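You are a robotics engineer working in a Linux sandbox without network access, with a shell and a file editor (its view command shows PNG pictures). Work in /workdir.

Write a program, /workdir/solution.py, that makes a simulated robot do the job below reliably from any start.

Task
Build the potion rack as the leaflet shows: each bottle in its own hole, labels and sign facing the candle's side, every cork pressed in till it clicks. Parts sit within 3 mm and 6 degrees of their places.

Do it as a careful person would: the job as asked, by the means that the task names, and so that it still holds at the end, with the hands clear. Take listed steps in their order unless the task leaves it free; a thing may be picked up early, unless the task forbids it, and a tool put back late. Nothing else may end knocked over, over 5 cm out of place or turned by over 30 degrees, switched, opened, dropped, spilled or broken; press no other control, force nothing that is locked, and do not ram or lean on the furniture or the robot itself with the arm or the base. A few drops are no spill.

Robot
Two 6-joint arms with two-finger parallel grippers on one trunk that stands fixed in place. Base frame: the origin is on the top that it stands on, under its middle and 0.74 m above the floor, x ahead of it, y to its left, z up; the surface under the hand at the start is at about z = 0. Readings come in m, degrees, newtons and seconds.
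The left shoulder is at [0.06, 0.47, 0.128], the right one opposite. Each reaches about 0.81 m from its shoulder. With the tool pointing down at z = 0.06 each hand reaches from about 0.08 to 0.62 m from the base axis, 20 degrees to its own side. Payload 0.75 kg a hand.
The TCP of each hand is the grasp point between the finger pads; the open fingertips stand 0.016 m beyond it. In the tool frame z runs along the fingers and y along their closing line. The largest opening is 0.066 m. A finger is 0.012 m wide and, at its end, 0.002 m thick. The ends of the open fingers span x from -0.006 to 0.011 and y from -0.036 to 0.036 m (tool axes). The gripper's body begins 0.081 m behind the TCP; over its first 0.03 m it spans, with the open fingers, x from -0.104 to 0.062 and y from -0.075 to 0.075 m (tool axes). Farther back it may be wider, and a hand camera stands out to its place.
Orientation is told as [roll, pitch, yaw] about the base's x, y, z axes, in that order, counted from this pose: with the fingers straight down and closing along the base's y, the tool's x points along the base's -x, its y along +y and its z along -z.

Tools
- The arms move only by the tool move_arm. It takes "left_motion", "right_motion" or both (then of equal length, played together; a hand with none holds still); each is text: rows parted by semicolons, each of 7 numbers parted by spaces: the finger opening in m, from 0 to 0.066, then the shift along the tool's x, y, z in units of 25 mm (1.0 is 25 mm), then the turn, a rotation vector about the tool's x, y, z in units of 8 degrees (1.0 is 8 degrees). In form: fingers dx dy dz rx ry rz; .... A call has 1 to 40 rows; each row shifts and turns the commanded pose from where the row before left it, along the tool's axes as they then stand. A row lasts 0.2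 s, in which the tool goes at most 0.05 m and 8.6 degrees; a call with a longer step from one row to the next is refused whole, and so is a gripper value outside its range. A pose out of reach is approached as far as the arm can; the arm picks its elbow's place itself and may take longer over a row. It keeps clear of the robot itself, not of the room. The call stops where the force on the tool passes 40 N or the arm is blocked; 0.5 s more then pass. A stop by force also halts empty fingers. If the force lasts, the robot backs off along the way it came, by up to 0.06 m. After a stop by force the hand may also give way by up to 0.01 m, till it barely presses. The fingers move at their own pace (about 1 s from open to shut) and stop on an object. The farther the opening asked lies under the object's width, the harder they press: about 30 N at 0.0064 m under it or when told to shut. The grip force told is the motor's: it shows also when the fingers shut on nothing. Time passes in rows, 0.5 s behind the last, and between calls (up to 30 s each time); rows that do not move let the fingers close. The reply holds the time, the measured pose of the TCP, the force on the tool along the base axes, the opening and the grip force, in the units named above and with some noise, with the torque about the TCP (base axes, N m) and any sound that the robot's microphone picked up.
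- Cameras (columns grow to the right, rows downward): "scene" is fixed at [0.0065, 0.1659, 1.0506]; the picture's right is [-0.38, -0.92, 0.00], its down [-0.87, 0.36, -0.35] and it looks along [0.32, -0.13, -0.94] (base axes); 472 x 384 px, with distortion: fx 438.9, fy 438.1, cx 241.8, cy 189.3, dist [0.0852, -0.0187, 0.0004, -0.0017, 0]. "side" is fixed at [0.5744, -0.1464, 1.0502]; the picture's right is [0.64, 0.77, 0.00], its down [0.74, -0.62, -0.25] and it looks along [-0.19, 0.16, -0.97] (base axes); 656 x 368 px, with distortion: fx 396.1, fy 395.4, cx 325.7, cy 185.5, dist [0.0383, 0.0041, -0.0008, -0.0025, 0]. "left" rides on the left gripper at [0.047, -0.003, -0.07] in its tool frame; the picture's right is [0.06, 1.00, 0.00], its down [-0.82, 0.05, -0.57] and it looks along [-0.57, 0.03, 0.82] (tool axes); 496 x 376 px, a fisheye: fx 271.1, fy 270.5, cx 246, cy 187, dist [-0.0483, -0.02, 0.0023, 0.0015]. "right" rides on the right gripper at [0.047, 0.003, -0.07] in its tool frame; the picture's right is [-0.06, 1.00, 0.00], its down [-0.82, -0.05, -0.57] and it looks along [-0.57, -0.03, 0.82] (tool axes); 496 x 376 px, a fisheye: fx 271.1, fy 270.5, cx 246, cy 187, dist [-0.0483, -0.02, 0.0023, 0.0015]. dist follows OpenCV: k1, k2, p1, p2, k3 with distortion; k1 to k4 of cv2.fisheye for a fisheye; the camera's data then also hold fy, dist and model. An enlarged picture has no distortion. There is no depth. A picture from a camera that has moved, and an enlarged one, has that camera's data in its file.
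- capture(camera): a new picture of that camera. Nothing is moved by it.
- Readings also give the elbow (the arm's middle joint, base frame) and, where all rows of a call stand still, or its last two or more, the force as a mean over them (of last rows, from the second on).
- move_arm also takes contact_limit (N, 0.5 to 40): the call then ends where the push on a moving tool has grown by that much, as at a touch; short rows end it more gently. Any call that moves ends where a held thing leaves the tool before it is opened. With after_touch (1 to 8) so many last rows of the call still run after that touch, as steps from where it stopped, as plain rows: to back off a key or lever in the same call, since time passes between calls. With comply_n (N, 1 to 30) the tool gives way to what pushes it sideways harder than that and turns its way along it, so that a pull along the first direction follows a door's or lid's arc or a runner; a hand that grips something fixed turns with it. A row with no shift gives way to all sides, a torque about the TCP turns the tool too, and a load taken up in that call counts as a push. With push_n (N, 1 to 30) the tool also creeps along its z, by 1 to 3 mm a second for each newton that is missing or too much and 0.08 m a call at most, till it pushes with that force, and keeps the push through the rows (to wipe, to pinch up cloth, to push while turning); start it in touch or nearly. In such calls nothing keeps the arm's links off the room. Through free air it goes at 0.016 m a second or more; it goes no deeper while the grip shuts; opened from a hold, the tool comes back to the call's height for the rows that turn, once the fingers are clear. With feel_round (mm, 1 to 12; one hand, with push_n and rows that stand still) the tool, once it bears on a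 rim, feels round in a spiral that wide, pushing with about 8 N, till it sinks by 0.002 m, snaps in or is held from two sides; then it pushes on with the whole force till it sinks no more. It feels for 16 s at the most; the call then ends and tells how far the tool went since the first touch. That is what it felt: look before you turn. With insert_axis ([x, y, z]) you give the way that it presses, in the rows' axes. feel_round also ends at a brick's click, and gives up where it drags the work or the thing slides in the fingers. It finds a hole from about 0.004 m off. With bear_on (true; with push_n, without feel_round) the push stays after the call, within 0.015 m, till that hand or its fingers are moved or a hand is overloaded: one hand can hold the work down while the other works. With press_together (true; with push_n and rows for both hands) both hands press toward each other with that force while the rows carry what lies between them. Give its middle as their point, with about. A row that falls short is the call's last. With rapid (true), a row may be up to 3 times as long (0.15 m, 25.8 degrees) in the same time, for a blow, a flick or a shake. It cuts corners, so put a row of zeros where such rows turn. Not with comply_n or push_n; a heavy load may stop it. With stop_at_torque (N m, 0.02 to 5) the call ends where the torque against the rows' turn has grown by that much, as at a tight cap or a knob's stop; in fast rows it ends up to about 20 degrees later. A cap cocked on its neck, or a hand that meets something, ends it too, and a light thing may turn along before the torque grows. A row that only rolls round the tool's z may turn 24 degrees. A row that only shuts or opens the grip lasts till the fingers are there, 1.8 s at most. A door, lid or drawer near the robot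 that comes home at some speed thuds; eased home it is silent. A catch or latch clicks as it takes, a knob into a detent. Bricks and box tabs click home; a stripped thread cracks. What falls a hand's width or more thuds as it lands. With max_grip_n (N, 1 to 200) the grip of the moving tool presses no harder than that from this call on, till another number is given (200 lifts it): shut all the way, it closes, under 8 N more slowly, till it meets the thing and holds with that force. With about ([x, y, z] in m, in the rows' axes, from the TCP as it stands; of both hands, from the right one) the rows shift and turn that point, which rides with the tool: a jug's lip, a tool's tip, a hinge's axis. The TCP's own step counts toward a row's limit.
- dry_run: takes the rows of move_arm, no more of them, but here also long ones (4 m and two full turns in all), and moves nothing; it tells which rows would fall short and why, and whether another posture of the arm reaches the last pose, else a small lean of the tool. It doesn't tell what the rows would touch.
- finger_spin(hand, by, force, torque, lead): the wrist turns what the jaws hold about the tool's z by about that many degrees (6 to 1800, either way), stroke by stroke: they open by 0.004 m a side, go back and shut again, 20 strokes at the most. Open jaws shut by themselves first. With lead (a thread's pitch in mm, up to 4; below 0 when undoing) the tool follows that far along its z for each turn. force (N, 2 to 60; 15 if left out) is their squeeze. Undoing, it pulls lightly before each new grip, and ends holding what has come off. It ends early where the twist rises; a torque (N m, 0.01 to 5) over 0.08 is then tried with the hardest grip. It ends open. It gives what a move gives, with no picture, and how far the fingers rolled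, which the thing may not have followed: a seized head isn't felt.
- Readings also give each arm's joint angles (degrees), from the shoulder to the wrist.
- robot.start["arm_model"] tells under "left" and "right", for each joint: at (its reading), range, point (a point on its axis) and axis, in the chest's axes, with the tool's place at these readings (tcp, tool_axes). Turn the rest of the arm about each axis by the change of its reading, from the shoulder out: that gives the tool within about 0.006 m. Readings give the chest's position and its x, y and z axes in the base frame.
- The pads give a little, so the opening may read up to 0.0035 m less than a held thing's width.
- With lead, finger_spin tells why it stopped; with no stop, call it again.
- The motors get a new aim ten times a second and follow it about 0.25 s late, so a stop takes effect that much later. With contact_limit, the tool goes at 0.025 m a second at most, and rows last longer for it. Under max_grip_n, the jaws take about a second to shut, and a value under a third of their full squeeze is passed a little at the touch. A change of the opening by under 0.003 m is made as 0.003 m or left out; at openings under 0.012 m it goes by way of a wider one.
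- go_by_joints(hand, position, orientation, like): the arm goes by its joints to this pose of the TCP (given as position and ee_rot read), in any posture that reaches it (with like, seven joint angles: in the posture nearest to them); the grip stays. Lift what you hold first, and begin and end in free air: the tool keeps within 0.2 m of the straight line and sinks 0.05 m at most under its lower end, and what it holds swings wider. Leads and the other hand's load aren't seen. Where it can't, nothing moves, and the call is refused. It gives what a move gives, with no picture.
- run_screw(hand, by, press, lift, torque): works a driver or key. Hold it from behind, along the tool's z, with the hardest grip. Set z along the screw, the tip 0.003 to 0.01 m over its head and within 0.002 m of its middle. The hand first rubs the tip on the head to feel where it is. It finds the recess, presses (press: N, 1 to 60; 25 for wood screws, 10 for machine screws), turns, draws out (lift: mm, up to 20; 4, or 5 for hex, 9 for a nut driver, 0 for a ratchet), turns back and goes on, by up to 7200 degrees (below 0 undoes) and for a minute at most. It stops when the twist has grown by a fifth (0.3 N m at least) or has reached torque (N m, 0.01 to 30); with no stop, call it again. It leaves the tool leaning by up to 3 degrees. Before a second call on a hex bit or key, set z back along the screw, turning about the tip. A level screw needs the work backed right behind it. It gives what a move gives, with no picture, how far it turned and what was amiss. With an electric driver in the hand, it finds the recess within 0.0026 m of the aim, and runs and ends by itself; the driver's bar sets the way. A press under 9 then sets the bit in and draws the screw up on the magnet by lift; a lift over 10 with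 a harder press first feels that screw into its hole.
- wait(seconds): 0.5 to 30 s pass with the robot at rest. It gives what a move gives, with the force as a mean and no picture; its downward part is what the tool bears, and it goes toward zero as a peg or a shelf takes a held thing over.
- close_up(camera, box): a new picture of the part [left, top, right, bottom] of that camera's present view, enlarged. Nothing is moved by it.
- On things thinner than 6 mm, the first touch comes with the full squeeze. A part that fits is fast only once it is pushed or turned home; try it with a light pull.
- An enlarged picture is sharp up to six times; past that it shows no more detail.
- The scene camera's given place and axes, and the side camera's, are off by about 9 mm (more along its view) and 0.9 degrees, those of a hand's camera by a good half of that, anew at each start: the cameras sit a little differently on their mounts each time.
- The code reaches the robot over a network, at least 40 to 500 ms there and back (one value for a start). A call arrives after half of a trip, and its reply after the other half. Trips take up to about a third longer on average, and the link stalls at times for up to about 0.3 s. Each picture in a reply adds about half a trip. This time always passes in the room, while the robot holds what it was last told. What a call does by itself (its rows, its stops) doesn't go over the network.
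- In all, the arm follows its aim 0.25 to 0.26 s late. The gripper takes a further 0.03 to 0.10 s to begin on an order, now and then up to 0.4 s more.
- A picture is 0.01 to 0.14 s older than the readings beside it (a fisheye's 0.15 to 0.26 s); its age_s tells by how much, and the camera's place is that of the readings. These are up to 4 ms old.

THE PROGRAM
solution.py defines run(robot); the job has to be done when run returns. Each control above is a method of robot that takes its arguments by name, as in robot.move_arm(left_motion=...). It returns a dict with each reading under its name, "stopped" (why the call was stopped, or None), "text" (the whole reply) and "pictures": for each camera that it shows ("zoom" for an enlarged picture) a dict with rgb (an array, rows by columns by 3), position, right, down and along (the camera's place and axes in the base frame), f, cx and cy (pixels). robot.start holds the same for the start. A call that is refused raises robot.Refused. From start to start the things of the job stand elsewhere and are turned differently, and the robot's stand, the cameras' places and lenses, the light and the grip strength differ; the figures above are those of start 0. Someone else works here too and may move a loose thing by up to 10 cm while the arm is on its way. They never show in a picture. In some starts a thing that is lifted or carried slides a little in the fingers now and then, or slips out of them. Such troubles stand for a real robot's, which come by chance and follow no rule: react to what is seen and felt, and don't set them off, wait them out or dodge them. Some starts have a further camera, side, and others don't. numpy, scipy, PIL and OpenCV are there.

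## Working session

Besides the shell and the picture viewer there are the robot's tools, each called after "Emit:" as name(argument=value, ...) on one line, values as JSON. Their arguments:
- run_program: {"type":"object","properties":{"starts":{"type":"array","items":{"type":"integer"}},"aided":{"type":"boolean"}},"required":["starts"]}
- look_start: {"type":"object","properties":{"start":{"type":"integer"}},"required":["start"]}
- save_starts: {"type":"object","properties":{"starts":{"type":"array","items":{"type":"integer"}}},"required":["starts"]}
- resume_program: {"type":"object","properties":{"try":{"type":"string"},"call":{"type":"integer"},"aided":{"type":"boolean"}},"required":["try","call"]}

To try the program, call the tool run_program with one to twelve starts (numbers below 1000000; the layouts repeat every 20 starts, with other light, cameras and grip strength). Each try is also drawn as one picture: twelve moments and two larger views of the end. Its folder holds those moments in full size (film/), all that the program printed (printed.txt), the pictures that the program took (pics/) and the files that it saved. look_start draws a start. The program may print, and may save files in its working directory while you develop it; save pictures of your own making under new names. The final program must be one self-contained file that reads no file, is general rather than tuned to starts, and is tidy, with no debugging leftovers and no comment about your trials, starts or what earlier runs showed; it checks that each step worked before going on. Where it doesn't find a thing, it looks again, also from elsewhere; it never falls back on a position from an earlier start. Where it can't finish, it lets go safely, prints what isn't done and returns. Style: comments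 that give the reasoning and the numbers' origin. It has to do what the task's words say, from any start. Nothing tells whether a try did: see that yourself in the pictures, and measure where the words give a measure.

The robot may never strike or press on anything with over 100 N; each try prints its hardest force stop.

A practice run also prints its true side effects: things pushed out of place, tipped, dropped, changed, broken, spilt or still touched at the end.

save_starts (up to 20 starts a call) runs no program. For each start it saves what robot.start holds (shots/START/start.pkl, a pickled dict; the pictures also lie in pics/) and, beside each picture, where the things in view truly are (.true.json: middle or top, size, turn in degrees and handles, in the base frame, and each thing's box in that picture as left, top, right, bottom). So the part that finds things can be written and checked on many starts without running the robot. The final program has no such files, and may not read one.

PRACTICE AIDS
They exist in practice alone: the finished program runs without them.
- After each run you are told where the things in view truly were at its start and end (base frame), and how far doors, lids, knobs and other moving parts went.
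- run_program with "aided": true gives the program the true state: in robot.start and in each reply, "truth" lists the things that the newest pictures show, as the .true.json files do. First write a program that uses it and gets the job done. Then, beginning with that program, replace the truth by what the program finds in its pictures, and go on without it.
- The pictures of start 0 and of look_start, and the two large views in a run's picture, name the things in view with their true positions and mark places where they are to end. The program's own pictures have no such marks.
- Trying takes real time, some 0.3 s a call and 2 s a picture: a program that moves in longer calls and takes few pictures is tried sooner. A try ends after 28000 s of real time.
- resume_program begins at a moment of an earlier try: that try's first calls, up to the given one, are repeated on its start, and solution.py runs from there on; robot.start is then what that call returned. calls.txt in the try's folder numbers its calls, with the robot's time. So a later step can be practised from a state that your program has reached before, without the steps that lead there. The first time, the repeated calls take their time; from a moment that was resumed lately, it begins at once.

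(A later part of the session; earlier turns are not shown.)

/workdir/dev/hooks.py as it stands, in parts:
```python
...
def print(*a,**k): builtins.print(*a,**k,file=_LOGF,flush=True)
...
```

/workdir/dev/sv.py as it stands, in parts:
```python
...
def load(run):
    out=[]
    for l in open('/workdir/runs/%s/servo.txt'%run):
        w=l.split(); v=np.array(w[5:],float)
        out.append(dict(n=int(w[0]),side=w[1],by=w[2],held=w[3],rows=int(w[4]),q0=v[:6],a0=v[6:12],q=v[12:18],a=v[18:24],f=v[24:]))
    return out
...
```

```bash
cd /workdir && sed -n 900,1400p solution.py
```

```text
    def sight(self, arm, view, shape, q, others=(), start=None, least=0.7):
        """Look for the kit or the fingers in a view, and keep the sighting if it is a clear one."""
        T, J = view.T @ self.expected(arm, q, self.x), self.slopes(arm, q, view.T)
        noise = about(spread(0.06, 0.2), view.T, T)
        fit = locate(shape, T, 3 * (J @ self.cov @ J.T + noise), [view], others, None if start is None else [start])
        if fit.support < least or fit.count < 40:
            return False
        soften = np.linalg.inv(np.eye(6) + fit.info @ noise)
        self.sightings.append((arm, q, view.T, fit.T, soften @ fit.info, soften @ fit.pull))
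        self.solve()
        return True

    def solve(self):
        for _ in range(2):
            A = np.diag(self.sizes ** -2.0)
            b = -A @ self.x
            for arm, q, eye, seen, info, pull in self.sightings:
                off = gap(eye @ self.expected(arm, q, self.x), seen)
                J, weight = self.slopes(arm, q, eye), 1 / math.sqrt(1 + off @ info @ off / 30)
                A += weight * J.T @ info @ J
                b += weight * J.T @ (pull - info @ off)
            self.cov = np.linalg.inv(A)
            self.x = self.x + self.cov @ b
        for arm in self.arms:
            arm.errors = self.x[self.own(arm)]


# ------------------------------------------------------------------ keeping clear of things

def skin(sections, step):
    """Points, about step mm apart, on the walls between four-cornered sections."""
    points = []
    for low, high in zip(sections, sections[1:]):
        for t in np.linspace(0, 1, 2 + int(np.abs(high - low).max() / step)):
            ring = low + t * (high - low)
            for a, b in zip(ring, np.roll(ring, -1, 0)):
                points += list(np.linspace(a, b, 1 + int(np.linalg.norm(b - a) / step), endpoint=False))
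    return np.array(points) * MM


def box_skin(corners, step):
    low, high = corners[:4], corners[4:]
    return skin([0 * low + low.mean(0), low, high, 0 * high + high.mean(0)], step)


# The gripper's body in the tool frame: rail, camera with its stalk, the larger camera housing, motor and wrist.
BODY = [block(30, 75, -102, -81), block(16, 10, -97, -72, 46), block(22, 30, -132, -86, -84),
        block(38, 30, -225, -102)]
BODY_POINTS = np.concatenate([box_skin(corners, 16) for corners in BODY])
BODY_ROOM = 7 * MM      # the body is farther from what the camera measures than the fingers are, and less well known
HAND_CORNERS = np.concatenate(BODY + [sections[-1] for sections in finger_sections(0.02)]) * MM
HAND_SHAPE = Shape().solid(np.concatenate(BODY + [block(8, 36, 15, 16)])).done()


@functools.lru_cache(maxsize=None)
def hand_points(opening):
    """Points on the hand, and how much more room than the fingertips each of them needs."""
    fingers = np.concatenate([skin(sections[k], step) for sections in finger_sections(opening)
                              for k, step in ((slice(0, 3), 9), (slice(2, 4), 4))])
    return np.r_[fingers, BODY_POINTS], np.r_[ramp(fingers[:, 2], 0, -0.06) * 3 * MM, [BODY_ROOM] * len(BODY_POINTS)]


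def stands_shape():
    """The robot's post and the feet of its arms."""
    s = Shape().lathe(52, 0, 52, 20).lathe(45, 0, 45, 900)
    for y in (-470, 470):
        s.solid(np.r_[np.c_[circle(115, 60, y), [0] * 32], np.c_[circle(80, 60, y), [170] * 32]][::4])
    return s.done()


def hems_shape():
    """The ground covered by the shirt and the napkin that lie off the board's ends, from the plinth."""
    shirt = (48, 378), (112, 448), (100, 560), (0, 600), (-90, 540), (-80, 475), (-35, 405), (-10, 392)
    napkin = (63, -354), (100, -378), (120, -500), (60, -575), (-20, -570), (-32, -400)
    return Shape().plate(shirt, -60, 0).plate(napkin, -60, 0).done()


STANDS, HEMS = (stands_shape(), np.eye(4)), hems_shape()


def furniture(plinth):
    """What stands fixed round the plinth, as (shape, pose)."""
    leaflet = Shape().solid([(x, y, z) for y in (-212, 212) for x, z in ((183, -21), (318, 246), (380, -21))])
    holders = Shape()
    for y in (-290, 290):
        holders.solid(block(21, 11, -13, -3, 125, y))
    for y in (-64, 64):
        holders.solid(block(10, 17, -13, -3, 135, y))
    for x, y in itertools.product((-30, 30), (-121, 121)):
        holders.solid(block(17, 4, -13, -5, x, y))
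    for y in (-46, 46):
        holders.solid(block(30, 4, -13, -5, -98, y))
    walls = Shape().solid(block(500, 50, -21, 900, 0, -655)).solid(block(50, 700, -21, 900, 450, 0))
    walls.solid(block(200, 100, -21, 900, 310, 735))        # the bookcase at the table's left end
    cloths = Shape().solid(block(70, 70, -21, 30, 0, 515)).solid(block(50, 60, -21, 20, 35, -510))
    fixed = leaflet.done(), holders.done(), walls.done(), cloths.done(), PLINTH
    return [(shape, plinth) for shape in fixed] + [STANDS, (BOARD, plinth @ BOARD_AT)]


class Obstacles:
    def __init__(self, things):
        self.things = [(shape, inv(T), *self.bounds(apply(T, shape.points))) for shape, T in things]

    @staticmethod
    def bounds(points, margin=0.03):
        return points.min(0) - margin, points.max(0) + margin

    def clearance(self, points, room=0.0):
        """The least distance from the points to the table or a thing, told up to about 2 cm."""
        room = np.broadcast_to(room, len(points))
        least, (low, high) = min(0.02, (points[:, 2] - room).min()), self.bounds(points, 0)
        for shape, back, start, end in self.things:
            if np.all(high > start) and np.all(low < end):
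                near = np.all((points > start) & (points < end), axis=1)
                if near.any():
                    least = min(least, (shape.distance(apply(back, points[near])) - room[near]).min())
        return least

    def hand(self, T, opening):
        points, room = hand_points(round(opening, 3))
        return self.clearance(apply(T, points), room)


def lifted(arm, T, height):
    """T brought up to a height, and moved sideways as far as the arm's limits demand."""
    steps = np.array(list(itertools.product(np.arange(-15, 16) * 0.01, repeat=2)))
    options = np.tile(raised(T, max(0, height - T[2, 3])), (len(steps), 1, 1))
    options[:, :2, 3] += steps
    return options[np.argmin(arm.strain(options) + 30 * np.linalg.norm(steps, axis=1))]


class Route:
    """Ways to a goal: straight up to a gate, across by the joints (which also unwinds the wrist) to another, and
    straight down. On the move the arm strays by up to 15 mm, so the room asked for grows to that away from the ends."""

    def __init__(self, arm, goal, obstacles):
        self.arm, self.obstacles = arm, obstacles
        self.ends = [(T, min(self.clearance(T), 12 * MM) - 1 * MM) for T in (arm.T, goal)]
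        self.floor = min(3 * MM, *(room for _, room in self.ends)) - 1 * MM

    def clearance(self, T):
        arm, least = self.arm, self.obstacles.hand(T, self.arm.opening)
        return min(least, self.obstacles.clearance(apply(T @ arm.hold, arm.held.kind.skin))) if arm.held else least

    def spare(self, poses):
        """The least share of the room asked for that there is, from the first pose that is within the arm's limits."""
        allowed, least = np.isfinite(self.arm.strain(np.array(poses), 0.25)), 1.0
        if not allowed[allowed.argmax():].all():
            return -math.inf
        for T in poses:
            asked = min(room + (distance_between(T, end) + degrees_between(T, end) * MM) / 4 for end, room in self.ends)
            least = min(least, (self.clearance(T) - self.floor) / (min(asked, 17 * MM) - self.floor))
        return least

    def gate(self, end, height):
        """The freest way between an end and a height, as (spare, pose up there)."""
        best, top = (-math.inf, end), lifted(self.arm, end, height)
        for x, y in [(0, 0), *circle(0.025)[::4], *circle(0.06)[::4]]:
            gate = shift(x, y) @ top
            if best[0] < 1 and self.arm.strain(gate) < math.inf:
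                best = max(best, (self.spare(line(end, gate, 0.012, 7)), gate), key=lambda option: option[0])
        return best

    def by_joints(self, A, B):
        a, b = self.arm.backward(A), self.arm.backward(B)
        count = 1 + int(max(np.abs(b - a)[:3].max() / 3, np.abs(b - a).max() / 6))
        return [self.arm.forward(a + (b - a) * (i + 1) / count) for i in range(count)]

    def options(self):
        """Ways from the most direct to the most roundabout, as (spare, legs)."""
        (start, _), (goal, _), gates = *self.ends, {}
        direct = self.by_joints(start, goal)
        yield self.spare(direct), [direct]
        for detour, height in itertools.product((False, True), (0.12, 0.16, 0.2, 0.24, 0.28, 0.32)):
            gates[height] = gates.get(height) or (self.gate(start, height), self.gate(goal, height))
            (up, A), (down, B) = gates[height]
            stops = [A, lifted(self.arm, self.arm.home, height), B] if detour else [A, B]
            across = [self.by_joints(*pair) for pair in zip(stops, stops[1:])]
            legs = [line(start, A, 0.02, 7), *across, line(B, goal, 0.015, 7)]
            yield min(up, down, self.spare(sum(across, []))), legs

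    def legs(self):
        best = -math.inf, None
        for option in self.options():
            best = max(best, option, key=lambda option: option[0])
            if best[0] >= 1:
                break
        if best[0] < 0.2:
            raise Failure("no free way for the " + self.arm.side + " hand")
        return best[1]


# ------------------------------------------------------------------ parts and ways to hold them

PINCH = np.array([2.5, 0, 11]) * MM     # the middle of the patch that grips, 5 mm behind the fingertips
TIPS = np.array([2.8, 0, 16]) * MM      # the middle of the shut fingertips
# T is the tool's pose in the part's frame. A rough grasp serves only to get a part out of a tight spot.
Grasp = collections.namedtuple("Grasp", "T width cost rough")
# What gives a part away in a picture: colours, the point where they centre, their spread (mm), their least share.
Mark = collections.namedtuple("Mark", "tones point size share")
LEANS = np.array([0, 10, -10, 20, -20, 30, -30, 38, -38, 45, -45, 52, -52, 60, -60])
LEVEL = np.array([75, -75, 90, -90, 105, -105])         # for a part that lies
OVER = np.array([120, -120, 135, -135, 145, -145])      # for one that stands on its head


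def grasps(point, yaws, width, leans, cost=0.0, back=0.0, rough=False):
    """Grasps at a point (mm), closing along the part's y turned by each yaw, and leaning about that line. The
    fingers stay back by so many mm from their usual depth."""
    turns = [rot("zy", yaw, lean) @ DOWN for yaw in yaws for lean in leans]
    return [Grasp(pose(R, np.multiply(point, MM) - R @ (PINCH + back * MM * EZ)), width * MM, cost + rough, rough)
            for R in turns]


class Kind:
    """entry is how far above its place (mm) a part first meets what takes it, and rests are the ways in which it
    can be at rest, each at several yaws. The shape is the same after each of so many turns about its z."""

    def __init__(self, name, shape, entry, ways, rests, mark, turns):
        self.name, self.shape, self.entry, self.rests, self.mark = name, shape, entry * MM, rests, mark
        self.grasps = [g for g in ways if shape.distance(apply(g.T, BODY_POINTS)).min() > 8 * MM]
        self.turns = np.array([pose(rot("z", 360 * i / turns)) for i in range(turns)])
        self.round, self.flat = turns > 4, np.ptp(shape.points, axis=0)[:2].min() < 0.01
        spans = [np.linspace(a, b, 2 + int((b - a) / 0.006)) for a, b in zip(shape.points.min(0), shape.points.max(0))]
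        grid = np.array(list(itertools.product(*spans)))
        points = np.r_[shape.edges[:, :3], grid[np.abs(shape.distance(grid) + 2 * MM) < 2.5 * MM]]
        self.skin = points[np.unique((points / 0.004).round(), axis=0, return_index=True)[1]]


def any_yaw(R, span=360, step=15):
    return [rot("z", yaw) @ R for yaw in range(0, span, step)]


SIDES, FACES = (0, 180), (90, 270)
UPRIGHT, LYING = np.eye(3), rot("y", 90)
QUARTERS = [pose(R) for R in any_yaw(UPRIGHT, step=90)]
# An end is held by its faces; only one that has fallen flat is taken by its edges, with the very fingertips.
END_GRASPS = (grasps((0, 0, 65), SIDES, 6, LEANS) + grasps((0, 0, 90), SIDES, 6, LEANS, 1.0)
              + grasps((0, 0, 50), FACES, 28, np.r_[LEANS[7:], LEVEL], 6.0, back=5))
END_KIND = Kind("end", END, 9, END_GRASPS, [any_yaw(rot("x", 90), step=10)], Mark(["black"], EZ * 0.04, 14, 0.5), 2)
# The shelf is held by the bar between its middle holes. If it lies flat, the fingertips can't reach through them.
SHELF_GRASPS = grasps((0, 0, 1), SIDES, 15, LEANS[:7]) + grasps((0, 0, 1), SIDES, 15, LEANS[:3], 3.0, back=4)
SHELF_KIND = Kind("shelf", SHELF, 96, SHELF_GRASPS, [any_yaw(UPRIGHT, 180, 6)],
                  Mark(["orange"], SHELF.middle, 50, 0.5), 2)
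SIGN_RESTS = [[rot("z", yaw) for yaw in range(-60, 61, 6)], any_yaw(LYING, step=6)]
SIGN_KIND = Kind("sign", SIGN, 22, grasps((0, 0, 24), FACES, 4, LEANS), SIGN_RESTS,
                 Mark(["purple"], SIGN.middle, 40, 0.4), 2)
BOTTLE_GRASPS = (grasps((0, 0, 42), SIDES + FACES, 30, np.r_[LEANS, LEVEL])
                 + grasps((0, 0, 13), SIDES + FACES, 30, LEVEL, rough=True)
                 + grasps((0, 0, 64), range(0, 360, 30), 20, LEANS[:9], rough=True))        # by the lip
BOTTLE_KIND = Kind("bottle", BOTTLE, 22, BOTTLE_GRASPS, [any_yaw(UPRIGHT, 90), any_yaw(LYING)],
                   Mark(COLOURS, EZ * 0.04, 12, 0.05), 4)
# Distance is what one camera tells worst, and with the tool leaning back that would be sideways to the neck.
CORK_GRASPS = ([grasps((0, 0, 15), [0], 19, [lean], 2 * ramp(lean, 5, -20))[0] for lean in LEANS]
               + grasps((0, 0, 13), [0], 19, LEVEL) + grasps((0, 0, 9), [0], 19, OVER, back=0.5))
CORK_KIND = Kind("cork", CORK, 8, CORK_GRASPS, [[UPRIGHT], [rot("y", 180)], any_yaw(LYING, step=30)],
                 Mark(["tan"], CORK.middle, 7, 0.5), 24)
CANDLE_GRASPS = (grasps((0, 0, 32), [0], 16, np.r_[LEANS, LEVEL], back=1.5)
                 + grasps((0, 0, 6), [0], 16, LEVEL, back=2, rough=True))
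CANDLE_KIND = Kind("candle", CANDLE, 9, CANDLE_GRASPS, [[UPRIGHT], any_yaw(LYING)],
                   Mark(["flame"], EZ * 0.051, 4, 0.02), 24)


class Part:
    """place is its pose in the finished rack, from the middle of the plinth's top; hosts are the parts that take
    it there, if other than the plinth."""

    def __init__(self, name, kind, place, hosts=(), T=None, colour=None):
        self.name, self.kind, self.shape, self.T, self.colour = name, kind, kind.shape, T, colour
        self.votes = None                           # for a bottle's label being on each of its faces
        self.rested, self.last_seen = T, None       # its pose when last at rest; where it was before it got lost
        self.place, self.hosts, self.placed = shift(*np.multiply(place, MM)), hosts, False
        self.turns = kind.turns if kind.round else kind.turns[:1]       # in which it may be set in its place

    @property
    def middle(self):
        return apply(self.T, self.shape.middle)

    def label_known(self):
        return self.votes is None or np.sum(self.votes > 0) == 1 or np.sum(self.votes < 0) == 3

    def lose(self):
        self.last_seen, self.T, self.placed = self.middle, None, False
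        if self.kind is END_KIND:       # from now on its two faces can't be told apart
            self.turns = self.kind.turns


def kit(plinth):
    """The parts in the leaflet's order. The bottles run from left to right as in COLOURS, 46 mm apart."""
    ends = [Part(name + " end", END_KIND, (12, 97 * side, -9), T=plinth @ END_AT[side])
            for name, side in (("right", -1), ("left", 1))]
    shelf = Part("shelf", SHELF_KIND, (12, 0, 18), ends, plinth @ SHELF_AT)
    bottles = [Part(c + " bottle", BOTTLE_KIND, (12, 69 - 46 * i, 0), [shelf], colour=c)
               for i, c in enumerate(COLOURS)]
    corks = [Part(f"cork of the {b.name}", CORK_KIND, b.place[:3, 3] / MM + (0, 0, 58), [b]) for b in bottles]
    sign = Part("sign", SIGN_KIND, (12, 0, 92), ends, plinth @ SIGN_AT)
    return [*ends, shelf, *bottles, *corks, sign, Part("candle", CANDLE_KIND, (-29, -62, -9))]


# ------------------------------------------------------------------ the bench: what stands where

class Bench:
    def __init__(self, robot):
        self.arms = [Arm(robot, "right"), Arm(robot, "left")]
        self.plinth, self.parts, self.fixed = None, [], [STANDS]

    def lay_out(self, plinth):
        self.plinth, self.parts, self.fixed = plinth, kit(plinth), furniture(plinth)

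    def follow(self, seen):
        """The board isn't fixed: if the plinth is seen well off where it was, all on the board has slid along."""
        off = gap(seen, self.plinth) * (0, 0, 1, 1, 1, 0)
        if np.linalg.norm(off[3:]) > 3 * MM or abs(off[2]) > math.radians(1.5):
            slide = nudge(self.plinth, off) @ inv(self.plinth)
            for part in self.parts:
                if part.T is not None and not self.holder(part) and self.ground(part.middle) > 0:
                    part.T = slide @ part.T
            self.plinth, self.fixed = slide @ self.plinth, furniture(slide @ self.plinth)

    def place_of(self, part):
        return self.plinth @ part.place

    def other(self, arm):
        return self.arms[1 - self.arms.index(arm)]

    def holder(self, part):
        return next((arm for arm in self.arms if arm.held is part), None)

    def ground(self, point):
        """The height of the plinth, the board or the table under a point."""
        for shape, T in ((PLINTH, self.plinth), (BOARD, self.plinth @ BOARD_AT)):
            if np.all(np.abs(apply(inv(T), point)[:2]) < shape.points.max(0)[:2]):
                return T[2, 3]
        return 0.0

    def off_rim(self, point):
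        """The outward direction if a point is within 35 mm of the board's rim, else None."""
        T = self.plinth @ BOARD_AT
        local = apply(inv(T), point)[:2]
        beyond = np.abs(local) - BOARD.points.max(0)[:2]
        axis = beyond.argmax()
        return T[:3, axis] * np.sign(local[axis]) if abs(beyond[axis]) < 0.035 else None

    def things(self, *but):
        return [(p.shape, p.T) for p in self.parts if p.T is not None and p not in but and not self.holder(p)]

    def loads(self, *but):
        return [(arm.held.shape, arm.T @ arm.hold) for arm in self.arms if arm.held and arm.held not in but]

    def obstacles(self, arm, *but):
        """What is in a hand's way; with no arm given, all but the hands and their loads."""
        others = [(HAND_SHAPE, self.other(arm).T)] + self.loads(arm.held) if arm else []
        return Obstacles(self.fixed + others + self.things(*but))

    def screens(self, views, *but):
        """All that may hide something in these views."""
        hands = {view.side: fingers_in(view) for view in views}
        hands.update({arm.side: (fingers_shape(arm.opening), arm.T) for arm in self.arms if arm.side not in hands})
        return list(hands.values()) + self.loads(*but) + self.fixed[:2] + self.things(*but)

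    def vantage(self, point, distance, slants, worth=lambda sight: 0, but=()):
        """The best place from which an empty hand's camera has a free sight of a point, between its open fingers
        and slanting by so many degrees from the vertical, as (arm, tool pose, direction of sight); or None."""
        free = [arm for arm in self.arms if not arm.held]
        options, obstacles = [], self.obstacles(free[0] if len(free) == 1 else None)
        for arm, yaw, slant, off in itertools.product(free, range(0, 360, 20), slants, (30, 10)):
            T = arm.eye_on(point, rot("zy", yaw, off - slant) @ DOWN, distance, off)
            sight, strain = unit(point - (T @ arm.mount())[:3, 3]), arm.strain(T)
            way = distance_between(T, arm.T) + degrees_between(T, arm.T) / 300
            cost = strain + 2 * np.linalg.norm(T[:2, 3] - arm.shoulder[:2]) + 1.5 * way - worth(sight)
            if strain < 3 and cost < math.inf:
                options.append((cost, arm, T, sight))
        for _, arm, T, sight in sorted(options, key=lambda option: option[0]):
            eye = collections.namedtuple("Eye", "T")(T @ arm.mount())
            if not unseen(eye, point[None], self.fixed[:1] + self.things(*but), 0.015)[0]:
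                if min(obstacles.hand(T, 0.066), obstacles.hand(raised(T, -0.03), 0.066)) > 0.012 and arm.reaches(T):
                    return arm, T, sight
        return None

    def stand_at(self, vantage):
        arm, T, sight = vantage
        arm.grip = 0.066
        self.travel(arm, T)
        return arm, sight

    def missing(self):
        return [part for part in self.parts if part.T is None]

    def lacks(self, kind):
        return any(part.kind is kind for part in self.missing())

    def is_vacant(self, point):
        return Obstacles(self.things()).clearance(point[None]) > 0

    def travel(self, arm, goal):
        """Take one arm to a pose, with the other one out of the way unless it holds something."""
        other = self.other(arm)
        if not other.held and distance_between(other.T, other.home) > 0.05:
            self.go(other, other.home)
        self.go(arm, goal)

    def go(self, arm, goal):
        arm.witnessing = None
        with arm.trying(goal):
            must(arm.follow(Route(arm, goal, self.obstacles(arm)).legs()))


# ------------------------------------------------------------------ finding the kit and calibrating on it

KIT = (Shape().add(PLINTH).add(SHELF, SHELF_AT).add(BOARD, BOARD_AT).add(SIGN, SIGN_AT).add(END, END_AT[1])
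       .add(END, END_AT[-1]).done())
# Looks at the kit for the left arm (the right one mirrors them), spread over the postures that the job needs: the
# point looked at (from the plinth, m), the tool's yaw, pitch and roll (degrees), and the distance (m).
CALIBRATION_LOOKS = (
    (-0.035, 0.06, 0, -20, -10, 0.26), (-0.035, 0.06, 0, 0, -30, 0.28), (-0.035, 0.06, -60, -40, 0, 0.3),
    (-0.035, 0.06, -90, -20, 0, 0.28), (-0.035, 0.06, 80, 5, 0, 0.28), (-0.04, 0.0, 0, 10, 0, 0.2),
    (-0.04, 0.0, -150, -10, 10, 0.2), (0.09, 0.22, 20, -10, 0, 0.26), (0.09, 0.22, -130, -25, 0, 0.26),
    (-0.07, 0.17, -60, -25, 0, 0.25), (-0.06, 0.1, 130, -10, -15, 0.24))


def kit_in(view):
    """The plinth's pose as told by the orange shelf that lies before it, or None."""
    mask = cv2.morphologyEx(np.uint8(view.tone("orange") > 0.4), cv2.MORPH_CLOSE, np.ones((5, 5)))
    best = 0.06, None
    for contour in cv2.findContours(mask, cv2.RETR_EXTERNAL, cv2.CHAIN_APPROX_SIMPLE)[0]:
        (x, y), sides, angle = cv2.minAreaRect(np.float32(view.at_height(contour[:, 0], 0.02)[:, :2]))
        misfit = np.abs(np.sort(sides) - (0.054, 0.216)).sum()
        if misfit < best[0] and view.inside(contour, 2).all():
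            yaw = (angle + 90 * (sides[0] > sides[1]) + 90) % 180 - 90
            best = misfit, pose(rot("z", yaw), (x, y, PLINTH_TOP + SHELF_AT[2, 3])) @ inv(SHELF_AT)
    return best[1]


def look_pose(arm, plinth, x, y, yaw, pitch, roll, distance):
    R = plinth[:3, :3] @ rot("zyx", arm.sign * yaw, pitch, arm.sign * roll) @ DOWN
    return lifted(arm, arm.eye_on(apply(plinth, (x, arm.sign * y, 0)), R, distance, 8), 0.16)


def balance(arm, plinth):
    """Set the camera's white balance by the board's wood, and give a wide view with that balance."""
    view = arm.look()
    grid = list(itertools.product(np.linspace(-0.13, 0.1, 24), np.linspace(-0.28, 0.28, 40), [BOARD_AT[2, 3]]))
    pixels = view.project(apply(plinth, grid))
    colours = sample(unclipped(view.picture["rgb"]), pixels[view.inside(pixels)])
    warmth = colours[:, 0] - colours[:, 2]
    arm.white = np.median(colours[warmth >= np.percentile(warmth, 30)], axis=0) / BOARD_RGB
    return arm.look()


def find_kit(bench, arm):
    """A wide view with the kit in it, and the plinth's pose there. The search begins in the middle of the stretch
    that both hands reach."""
    near = shift(0.31, -0.02, PLINTH_TOP) if bench.plinth is None else bench.plinth
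    for x, y in ((0, 0), (0, -0.07), (0, 0.09), (0.07, 0), (-0.07, 0)):
        bench.travel(arm, look_pose(arm, shift(x, y) @ near, -0.05, 0.02, 0, -10, -12, 0.29))
        view = balance(arm, shift(x, y) @ near)
        for red in (1, 1.06, 0.94):
            seen = kit_in(View(view.picture, view.T, arm.white * (red, 1, 1)))
            if seen is not None and distance_between(seen, near) < 0.25:
                view = balance(arm, seen)
                fit = locate(KIT, seen, spread(3, 15), [view], [fingers_in(view)])
                if fit.support > 0.6 and fit.count > 120:
                    return view, fit.T
    raise Failure("the kit is not to be seen")


def calibrate(bench):
    """The readings are off by millimetres and degrees, so each arm first learns its errors from its own camera."""
    calibration = None
    for arm in bench.arms:
        view, seen = find_kit(bench, arm)
        yaw = math.degrees(math.atan2(seen[1, 0], seen[0, 0]))
        calibration = calibration or Calibration(bench.arms, pose(rot("z", yaw), (*seen[:2, 3], PLINTH_TOP)))
        bench.lay_out(calibration.plinth(calibration.x))
        good = [calibration.sight(arm, view, KIT, view.q, [fingers_in(view)], seen)]
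        openings = [0.066, 0.03]
        for look in CALIBRATION_LOOKS:
            bench.lay_out(calibration.plinth(calibration.x))
            T = look_pose(arm, bench.plinth, *look)
            if math.isinf(arm.strain(T)) or bench.obstacles(None).hand(raised(T, -0.06), 0.066) < 0:
                continue
            bench.travel(arm, T)
            if openings:
                arm.fingers(openings[0])
                view = arm.look(arm.T[:3, 3], 0.045)
                view.T = view.mount
                if calibration.sight(arm, view, fingers_shape(arm.opening), None, least=0.9):
                    openings.pop(0)
                arm.fingers(0.066)
            view = arm.look()
            start = None if sum(good) > 3 else kit_in(view)
            good.append(calibration.sight(arm, view, KIT, view.q, [fingers_in(view), bench.fixed[0]], start))
        if sum(good) < 5 or 0.066 in openings:
            raise Failure(f"the {arm.side} camera gives too few clear views of the kit")
    bench.lay_out(calibration.plinth(calibration.x))
    return calibration


# ------------------------------------------------------------------ choosing hand and grasp

Hold = collections.namedtuple("Hold", "cost T opening")     # T is the part's pose, turned as suits the hand best
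Move = collections.namedtuple("Move", "arm grasp start end final")
```

```bash
cd /workdir && sed -n 1400,1830p solution.py | sed -n '130,430p'
```

```text
    def may_finish(stand):
        """A stand's turns ignore where a part's face is, which only an upright part can make up for."""
        return part.label_known() if stand is start else len(part.turns) > 1 or tilt_of(stand.poses[0]) < 1

    cost, chain = cheapest_chain(start, goal, [], may_finish)
    barred = start if holder and holder.regrip else None
    if cost > 2 * MOVE_COST or barred:
        between = stages(bench, part, ways, obstacles)
        chain = cheapest_chain(start, goal, between, lambda at: at is not barred and may_finish(at))[1] or chain
    if not chain:
        raise Failure("no hand can bring the " + part.name + " to its place")
    _, way, end = chain[0]
    return Move(*ways[way], start.hold(way), end.hold(way), end is goal)


# ------------------------------------------------------------------ finding the loose parts

def covered(view, things):
    """Which pixels show one of these things."""
    mask = np.zeros(view.size[::-1], np.uint8)
    for points in (apply(T, corners) for shape, T in things for corners in shape.corners):
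        a, b = (points[k] for k in np.triu_indices(len(points), 1))
        to_a, to_b = view.depth(a) - 0.02, view.depth(b) - 0.02         # cut off what is behind the camera
        cut = to_a * to_b < 0
        crossings = a[cut] + (b - a)[cut] * (to_a[cut] / (to_a - to_b)[cut])[:, None]
        points = np.r_[points[view.depth(points) > 0.02], crossings]
        if len(points) > 2:
            cv2.fillConvexPoly(mask, cv2.convexHull(np.int32(view.project(points).clip(-3e4, 3e4))), 1)
    return mask


def corners_in(view, free, per_mm):
    """How densely edges of several directions meet. The wood's grain and the board's rim run one way only."""
    colour = cv2.GaussianBlur(view.colour, (0, 0), 1.2)
    gx, gy = (cv2.Sobel(colour, cv2.CV_32F, *order) / 8 / (colour[..., :1] + 25) for order in ((1, 0), (0, 1)))
    strength = np.sqrt(np.sum(gx * gx + gy * gy, 2)) + 1e-6
    weight = ramp(strength, 0.01, 0.025) / strength ** 2 * free
    xx, xy, yy = (cv2.GaussianBlur(product.sum(2) * weight, (0, 0), 8 * per_mm)
                  for product in (gx * gx, gx * gy, gy * gy))
    return (xx + yy) / 2 - np.hypot((xx - yy) / 2, xy)


def cues(view, kind, known):
    """Pixels, off the known things, where a part of this kind may have its mark; the clearest first."""
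    wide = view.f * MM / view.depth(view.at_height(view.size / 2, 0.02))
    view, per_mm = view.reduced(min(1, 2 / wide)), min(wide, 2)
    free = cv2.distanceTransform(1 - covered(view, known), cv2.DIST_L2, 3) > 4 * per_mm
    if kind is CORK_KIND:       # it has much the colour of the wood
        maps = [corners_in(view, free, per_mm)]
    else:
        maps = [cv2.GaussianBlur(view.tone(tone) * free, (0, 0), kind.mark.size * per_mm) for tone in kind.mark.tones]
    strength = np.max(maps, 0)
    peaks = (strength == cv2.dilate(strength, np.ones((int(25 * per_mm),) * 2))) & (strength > 0.05)
    rows, columns = np.nonzero(peaks)
    return np.c_[columns, rows][np.argsort(-strength[peaks])][:12] * wide / per_mm


def resting(bench, kind, R, view, pixel):
    """The pose, turned as R, at which a part rests on what is under it and has its mark at that pixel."""
    height = -((kind.shape.points - kind.mark.point) @ R[2]).min()
    height += bench.ground(view.at_height(pixel, height + BOARD_TOP) + R @ (kind.shape.middle - kind.mark.point))
    return pose(R, view.at_height(pixel, height) - R @ kind.mark.point)


def merit(fit, kind):
    """The length of silhouette (mm) that was found, less about half of all that was looked for, so that a small
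    outline doesn't win by fitting a detail of a large one; and less for the part's colour left just outside it."""
    if not fit.outlines:
        return -math.inf
    view, stray = fit.outlines[0].view, 0
    if kind is not CORK_KIND:
        per_mm = view.f * MM / view.depth(fit.T[:3, 3])
        outside = cv2.distanceTransform(1 - covered(view, [(kind.shape, fit.T)]), cv2.DIST_L2, 3) / per_mm
        tone = max((view.tone(tone) for tone in kind.mark.tones), key=lambda tone: tone[outside == 0].sum())
        stray = min(tone[(outside > 1.5) & (outside < 12)].sum() / per_mm ** 2 / 3, 30)
    return (fit.score - 0.45) * fit.outlines[0].length / MM - stray


def end_for_end(T, kind):
    """A lying thing looks much the same when it is turned round about the middle of its body."""
    middle = shift(*apply(T, 0.41 * EZ * kind.shape.points[:, 2].max()))
    return middle @ pose(rot("z", 180)) @ inv(middle) @ T


def recognise(bench, view, pixel, kind, screens):
    """The best fit of a kind of part, standing or lying in any way, with its mark near a pixel. It is sought in a
    reduced picture, where edges are caught from farther off."""
    point, fits = view.at_height(pixel, 0.03), []
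    rim, scale = bench.off_rim(point), 55 * view.depth(point) / (view.f * kind.shape.radius)
    small = view.reduced(min(scale, 1))
    sideways = [0.8 * kind.mark.size] * 2
    cov = spread([1.5, 1.5, 5], sideways + [1]) if rim is None else spread([4, 4, 5], sideways + [2.5])
    for rest, lean in itertools.product(kind.rests, [0] if rim is None else [0, 14, 22]):
        if not lean or rest[0][2, 2] > 0.9:     # standing with one side on the board, it leans outward
            tilt = turn(np.cross(EZ, rim) * math.radians(lean)) if lean else UPRIGHT
            starts = [resting(bench, kind, tilt @ R, view, pixel) for R in rest]
            fits.append(locate(kind.shape, starts[0], cov, [small], screens, starts, 5))
            if abs(rest[0][2, 2]) < 0.1:
                fits.append(Fit(kind.shape, end_for_end(fits[-1].T, kind), cov, [small], screens))
    fits = [Fit(kind.shape, resting(bench, kind, fit.T[:3, :3], view, view.project(apply(fit.T, kind.mark.point))),
                cov, [view], screens, fit.T, 3) for fit in fits]
    return max(fits, key=lambda fit: merit(fit, kind))


def tone_of(view, kind, T, screens):
    """Which of its kind's colours a part has, or None. Glare and mirrored wood count for no colour."""
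    mask = covered(view, [(kind.shape, T)]) > covered(view, screens)
    shares = [view.tone(tone)[mask].sum() / max(mask.sum(), 1) for tone in kind.mark.tones] + [0]
    second, best = np.argsort(shares)[-2:]
    return kind.mark.tones[best] if shares[best] > kind.mark.share + 2.5 * shares[second] else None


def lettering(view, T, screens):
    """For each quarter turn of a bottle's pose, 1 if that puts the label on its -x face, -1 if that face is plain
    and 0 if it can't be seen. A label's letters lie 34 to 42 mm up; plain faces measure under 0.03, labels over 0.1."""
    y, z = np.meshgrid(np.linspace(-10, 10, 61), np.linspace(34, 42, 17))
    light, votes = np.log(view.colour[..., 0] + 10), []
    for quarter in QUARTERS:
        points = apply(T @ quarter, np.dstack([0 * y - 15, y, z]) * MM)
        pixels, facing = view.project(points), unit(points[8, 30] - view.T[:3, 3]) @ (T @ quarter)[:3, 0]
        hidden = unseen(view, points[::4, ::6].reshape(-1, 3), screens).any()
        if facing < 0.2 or hidden or not view.inside(pixels).all():
            votes.append(0)
        else:
            face = sample(light, pixels)
            strokes = np.percentile(np.abs(face[:, 2:] - face[:, :-2]), 75)
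            votes.append(int(strokes > 0.08) - int(strokes < 0.045))
    return np.array(votes)


def shown(fit):
    """The share of a fitted shape's silhouette that its view shows."""
    whole = fit.outlines and Outline(fit.outlines[0].view.widened(), fit.shape, fit.T).length
    return whole and fit.outlines[0].length / whole


def inspect(bench, kind, T):
    """Take a closer look, from up to three sides, at what seemed a part at T, and enter it if it is a missing one."""
    middle, sights = apply(T, kind.shape.middle), []
    for _ in range(3):
        vantage = bench.vantage(middle, 0.2 + 2 * kind.shape.radius, (20, 32), lambda sight: -crowded(sight, sights))
        if vantage is None:
            return
        arm, sight = bench.stand_at(vantage)
        view = arm.look([middle], kind.shape.radius + 0.02)
        screens, pixel = bench.screens([view]), view.project(apply(T, kind.mark.point))
        seeds = [pixel] + sorted(cues(view, kind, screens), key=lambda cue: np.linalg.norm(cue - pixel))[:1]
        fit = max((recognise(bench, view, seed, kind, screens) for seed in seeds), key=lambda fit: merit(fit, kind))
        tone = tone_of(view, kind, fit.T, screens)
        if fit.score > 0.63 and merit(fit, kind) > 12 and shown(fit) > 0.75 and tone:
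            for part in bench.missing():
                if part.kind is kind and part.colour in (None, tone):
                    part.T, part.votes = fit.T, lettering(view, fit.T, screens) if part.colour else None
                    break
            return
        if fit.score < 0.5 and not tone:
            return
        sights.append(sight)
        if fit.score > 0.6:
            T, middle = fit.T, apply(fit.T, kind.shape.middle)


def crowded(sight, sights):
    """A cost for looking again from much the same side."""
    return sum(3 * ramp(sight @ other, 0.7, 1) if sight @ other < 0.99 else math.inf for other in sights)


def search(bench, near):
    """Look over the table, outward from a point, till no part is missing; then anew from other angles."""
    grid = apply(bench.plinth, list(itertools.product(np.arange(-11, 12) * 0.03, np.arange(-16, 17) * 0.03, [0.005])))
    grid = grid[[bench.obstacles(None).clearance(point[None]) > 0 for point in grid]]
    for slants in ((15, 25), (32, 40), (4, 20)):
        todo = grid
        while bench.missing() and len(todo):
            apart = np.linalg.norm(todo[:, None] - todo, axis=2)
            pick = np.argmax(ramp(apart, 0.15, 0.05) @ np.exp(-np.linalg.norm(todo - near, axis=1) / 0.2))
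            point, seen = todo[pick], apart[pick] < 0.035
            vantage = bench.vantage(point, 0.36, slants)
            if vantage:
                with contextlib.suppress(Failure):      # what can't be seen from here is left to the next round
                    arm, _ = bench.stand_at(vantage)
                    view = arm.look([point], 0.17)
                    screens = bench.screens([view])
                    seen |= view.inside(view.project(todo), 45) & ~unseen(view, todo, screens, 0.012)
                    for kind, T in sightings(bench, view, screens):
                        if bench.lacks(kind) and bench.is_vacant(apply(T, kind.shape.middle)):
                            inspect(bench, kind, T)
            todo = todo[~seen]


def sightings(bench, view, screens):
    """What looks like a missing part in a wide view, as (kind, pose). Corks come last, since much looks like one."""
    found = []
    for kind in sorted({part.kind for part in bench.missing()}, key=lambda kind: -kind.shape.radius):
        for pixel in cues(view, kind, screens + bench.fixed[:-1] + [(k.shape, T) for k, T in found]):
            others = screens + [(k.shape, T) for k, T in found]
            if not sample(covered(view, others), [pixel])[0]:
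                fit = recognise(bench, view, pixel, kind, others)
                if fit.score > 0.55 and merit(fit, kind) > 10 and tone_of(view, kind, fit.T, screens):
                    found.append((kind, fit.T))
    return found


def read_label(bench, part):
    """Look at a bottle's faces till the label shows or three of them are plain, and turn its pose to suit."""
    sights = []
    while len(sights) < 5 and not part.label_known():
        unknown = np.array([(part.T @ quarter)[:3, 0] for quarter in QUARTERS])[part.votes == 0]
        vantage = bench.vantage(part.middle, 0.25, (25, 35, 45), lambda sight: (
            6 * ramp(unknown @ sight, 0.2, 0.33).sum() or -math.inf) - crowded(sight, sights), [part])
        if vantage is None:
            break
        arm, sight = bench.stand_at(vantage)
        sights.append(sight)
        view = refind(bench, arm, part)[0]
        part.votes = part.votes + lettering(view, part.T, bench.screens([view], part))
    if part.label_known():
        quarter = part.votes.argmax()
        part.T, part.votes = part.T @ QUARTERS[quarter], np.roll(part.votes, -quarter)


def levelled(T, kind):
    """The nearest pose in which a part rests square on a flat top."""
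    up = T[2, :3]
    ups = np.r_[np.eye(3), -np.eye(3)] if not kind.round else np.array([EZ, -EZ, unit(up * (1, 1, 0))])
    middle = T @ shift(*kind.shape.middle)
    return middle @ pose(turn(np.cross(ups[np.argmax(ups @ up)], up))) @ inv(middle) @ T


def refind(bench, arm, part):
    """Measure anew where a loose part is. If it isn't there any more, it counts as missing."""
    lying, cov = abs(part.T[2, 2]) < 0.5, spread([1.5, 1.5, 2.5], [3, 3, 1.5])
    views = pictures_of(arm, apply(part.T, part.shape.points), 0.02 if lying else 0.012)
    screens = bench.screens(views, part)
    fit = locate(part.shape, part.T, cov, views, screens)
    if lying:
        other = Fit(part.shape, end_for_end(fit.T, part.kind), cov, views, screens, widest=8)
        if merit(other, part.kind) > merit(fit, part.kind) + 8:
            fit, part.T, part.votes = other, other.T, part.colour and 0 * part.votes
    level = levelled(part.T, part.kind)
    if part.kind.round and degrees_between(level, part.T) < 5:      # so small a thing shows its tilt poorly
        fit = max(Fit(part.shape, level, spread(0.3, [4, 4, 0.8]), views, screens, fit.T), fit,
                  key=lambda f: f.score - 0.08 * (f is fit))
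    if fit.score < 0.5 or fit.count < 30:
        part.lose()
        raise Failure("the " + part.name + " is not where it was")
    part.T = part.rested = fit.T
    return views


def revisit(bench, part):
    """Look for a missing part where it last rested and in its place, since it may have dropped into either."""
    for T, slant in itertools.product((part.rested, bench.place_of(part)), (30, 45)):
        if part.T is None and T is not None:
            vantage = bench.vantage(apply(T, part.shape.middle), 0.2 + 2 * part.shape.radius, [slant], but=part.hosts)
            with contextlib.suppress(Failure):
                if vantage:
                    arm, part.T = bench.stand_at(vantage)[0], T
                    refind(bench, arm, part)


def seek(bench, part):
    """Find a missing part. The plates mostly stay in what held them; the small parts may be anywhere."""
    near = bench.plinth[:3, 3] if part.last_seen is None else part.last_seen
    if part.kind.flat or part.kind is SHELF_KIND:
        revisit(bench, part)
    search(bench, near)
    revisit(bench, part)
    if part.T is None:
        raise Failure("the " + part.name + " is not to be found")


# ------------------------------------------------------------------ measuring what is held and where it goes

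def pictures_of(arm, points, margin):
    """One enlarged picture of the points, or one of each end if they spread far along the rack."""
    y = points[:, 1] - points[:, 1].mean()
    groups = [points[y < -0.04], points[y > 0.04]] if np.ptp(y) > 0.18 else [points]
    return [arm.look(group, margin) for group in groups]


def witnessed(bench, arm, points, margin):
    """The other hand's pictures of the points if it is watching, posed as this arm reckons."""
    other = bench.other(arm)
    views = [] if other.witnessing is None else pictures_of(other, points, margin + 0.006)
    for view in views:
        view.T = other.witnessing @ view.T
    return views


def post_witness(bench, arm, rack):
    """A flat part shows only its edge to the hand that holds it, so the other hand looks at its face. The rack, as
    this arm sees it, ties the two cameras together."""
    other, facing = bench.other(arm), arm.T[:3, 1]
    if other.witnessing is None:
        foot = apply(arm.T @ arm.hold, EZ * 0.015)
        vantage = bench.vantage(foot, 0.3, (40, 50, 60), lambda sight: 8 * abs(sight @ facing))
        if vantage is None:
            return
        bench.stand_at(vantage)
```

```bash
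cd /workdir && ls shots | tr '\n' ' '; ls shots/100 shots/100/pics; ls pics | head -80 | tr '\n' ' '; python3 -c "
import json;d=json.load(open('shots/100/pics/000_scene.true.json'));print(json.dumps(d)[:2500])"
```

```text
0 1 10 100 101 102 103 104 105 106 107 108 109 11 110 111 112 113 114 115 116 117 118 119 12 120 121 122 123 124 125 126 127 128 129 13 130 131 132 133 134 135 136 137 138 139 14 140 141 142 143 144 145 146 147 148 149 15 150 151 152 153 154 155 156 157 158 16 17 18 19 2 26 3 4 5 6 7 8 9 shots/100:
pics
start.pkl

shots/100/pics:
000_left.json
000_left.png
000_left.true.json
000_right.json
000_right.png
000_right.true.json
000_scene.json
000_scene.png
000_scene.true.json
000_side.json
000_side.png
000_side.true.json
m.png m1.png scenes0.png scenes1.png {"time_s": 0.0, "things": [{"name": "rack end", "centre": [0.46, 0.275, 0.069], "size": [0.006, 0.054, 0.123], "yaw": -90.0, "tilt": 0, "foot_top_z": [0.008, 0.131], "box": [120, 212, 127, 222]}, {"name": "rack end", "centre": [0.46, -0.305, 0.069], "size": [0.006, 0.054, 0.123], "yaw": -90.0, "tilt": 0, "foot_top_z": [0.008, 0.131], "box": [285, 127, 299, 158]}, {"name": "holed shelf", "centre": [0.237, -0.015, 0.018], "size": [0.216, 0.054, 0.004], "yaw": -90.0, "tilt": 0, "foot_top_z": [0.016, 0.02], "box": [229, 217, 302, 268]}, {"name": "potion bottle", "centre": [0.574, 0.299, 0.033], "size": [0.03, 0.03, 0.066], "yaw": -45.0, "tilt": 0, "foot_top_z": [0.0, 0.066], "box": [92, 206, 109, 228]}, {"name": "potion bottle", "centre": [0.211, -0.394, 0.033], "size": [0.03, 0.03, 0.066], "yaw": -139.0, "tilt": 0, "foot_top_z": [0.0, 0.066], "box": [364, 172, 378, 194]}, {"name": "potion bottle", "centre": [0.264, 0.26, 0.041], "size": [0.03, 0.03, 0.066], "yaw": 153.0, "tilt": 0, "foot_top_z": [0.008, 0.074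], "box": [166, 272, 181, 296]}, {"name": "potion bottle", "centre": [0.486, -0.163, 0.041], "size": [0.03, 0.03, 0.066], "yaw": -86.0, "tilt": 0, "foot_top_z": [0.008, 0.074], "box": [245, 151, 259, 174]}, {"name": "potions sign", "centre": [0.47, -0.015, 0.027], "size": [0.216, 0.004, 0.038], "yaw": -90.0, "tilt": 0, "foot_top_z": [0.008, 0.046], "box": [184, 172, 245, 211]}, {"name": "resin candle", "centre": [0.563, -0.291, 0.03], "size": [0.016, 0.016, 0.06], "yaw": 22.0, "tilt": 0, "foot_top_z": [0.0, 0.06]}, {"name": "cork stopper", "centre": [0.171, -0.088, 0.01], "size": [0.019, 0.019, 0.019], "yaw": 13.0, "tilt": 0, "foot_top_z": [0.0, 0.019], "box": [299, 241, 306, 250]}, {"name": "cork stopper", "centre": [0.219, -0.275, 0.018], "size": [0.019, 0.019, 0.019], "yaw": 14.0, "tilt": 0, "foot_top_z": [0.008, 0.027], "box": [336, 198, 344, 205]}, {"name": "cork stopper", "centre": [0.374, 0.2, 0.018], "size": [0.019, 0.019, 0.019], "yaw": 121.0, "tilt": 0, "foot_top_z": [0.008, 0.027], "box": [168, 243, 175, 252]}, {"name": "cork stopper", "centre": [0.305, -0.228, 0.018], "size": [0.019, 0.019, 0.019], "yaw": 58.0, "tilt": 0, "foot_top_z": [0.008, 0.027], "box": [304, 188, 311, 196]}, {"name": "potion rack plinth", "centre": [0.335, -0.015, 0.015], "size": [0.236, 0.084, 0.013], "yaw": -90.0, "tilt": 0, "foot_top_z": [0.008, 0.021], "box": [201, 192, 285, 252]}, {"name": "potion project board", "centre": [0.355, -0.015, 0.008], "size": [0.66, 0.33
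```

```bash
cd /workdir && python3 - <<'E'
import json,cv2,numpy as np,glob
ims=[]
for s in range(100,120):
    best=None
    for f in glob.glob(f'shots/{s}/pics/*.true.json'):
        for t in json.load(open(f))['things']:
            if 'leaflet' in t['name'] and 'box' in t:
                b=t['box']; a=(b[2]-b[0])*(b[3]-b[1])
                if 'scene' in f: best=(a,f,b)
    if best:
        im=cv2.imread(best[1].replace('.true.json','.png')); b=best[2]
        c=im[max(0,b[1]):b[3],max(0,b[0]):b[2]]
        c=cv2.resize(c,(380,300),interpolation=cv2.INTER_CUBIC); cv2.putText(c,str(s),(5,20),0,.7,(0,255,255),2); ims.append(c)
while len(ims)%5: ims.append(0*ims[0])
cv2.imwrite('pics/leaf.png',np.vstack([np.hstack(ims[i:i+5]) for i in range(0,len(ims),5)])); print(len(ims))
E
```

```text
15
```

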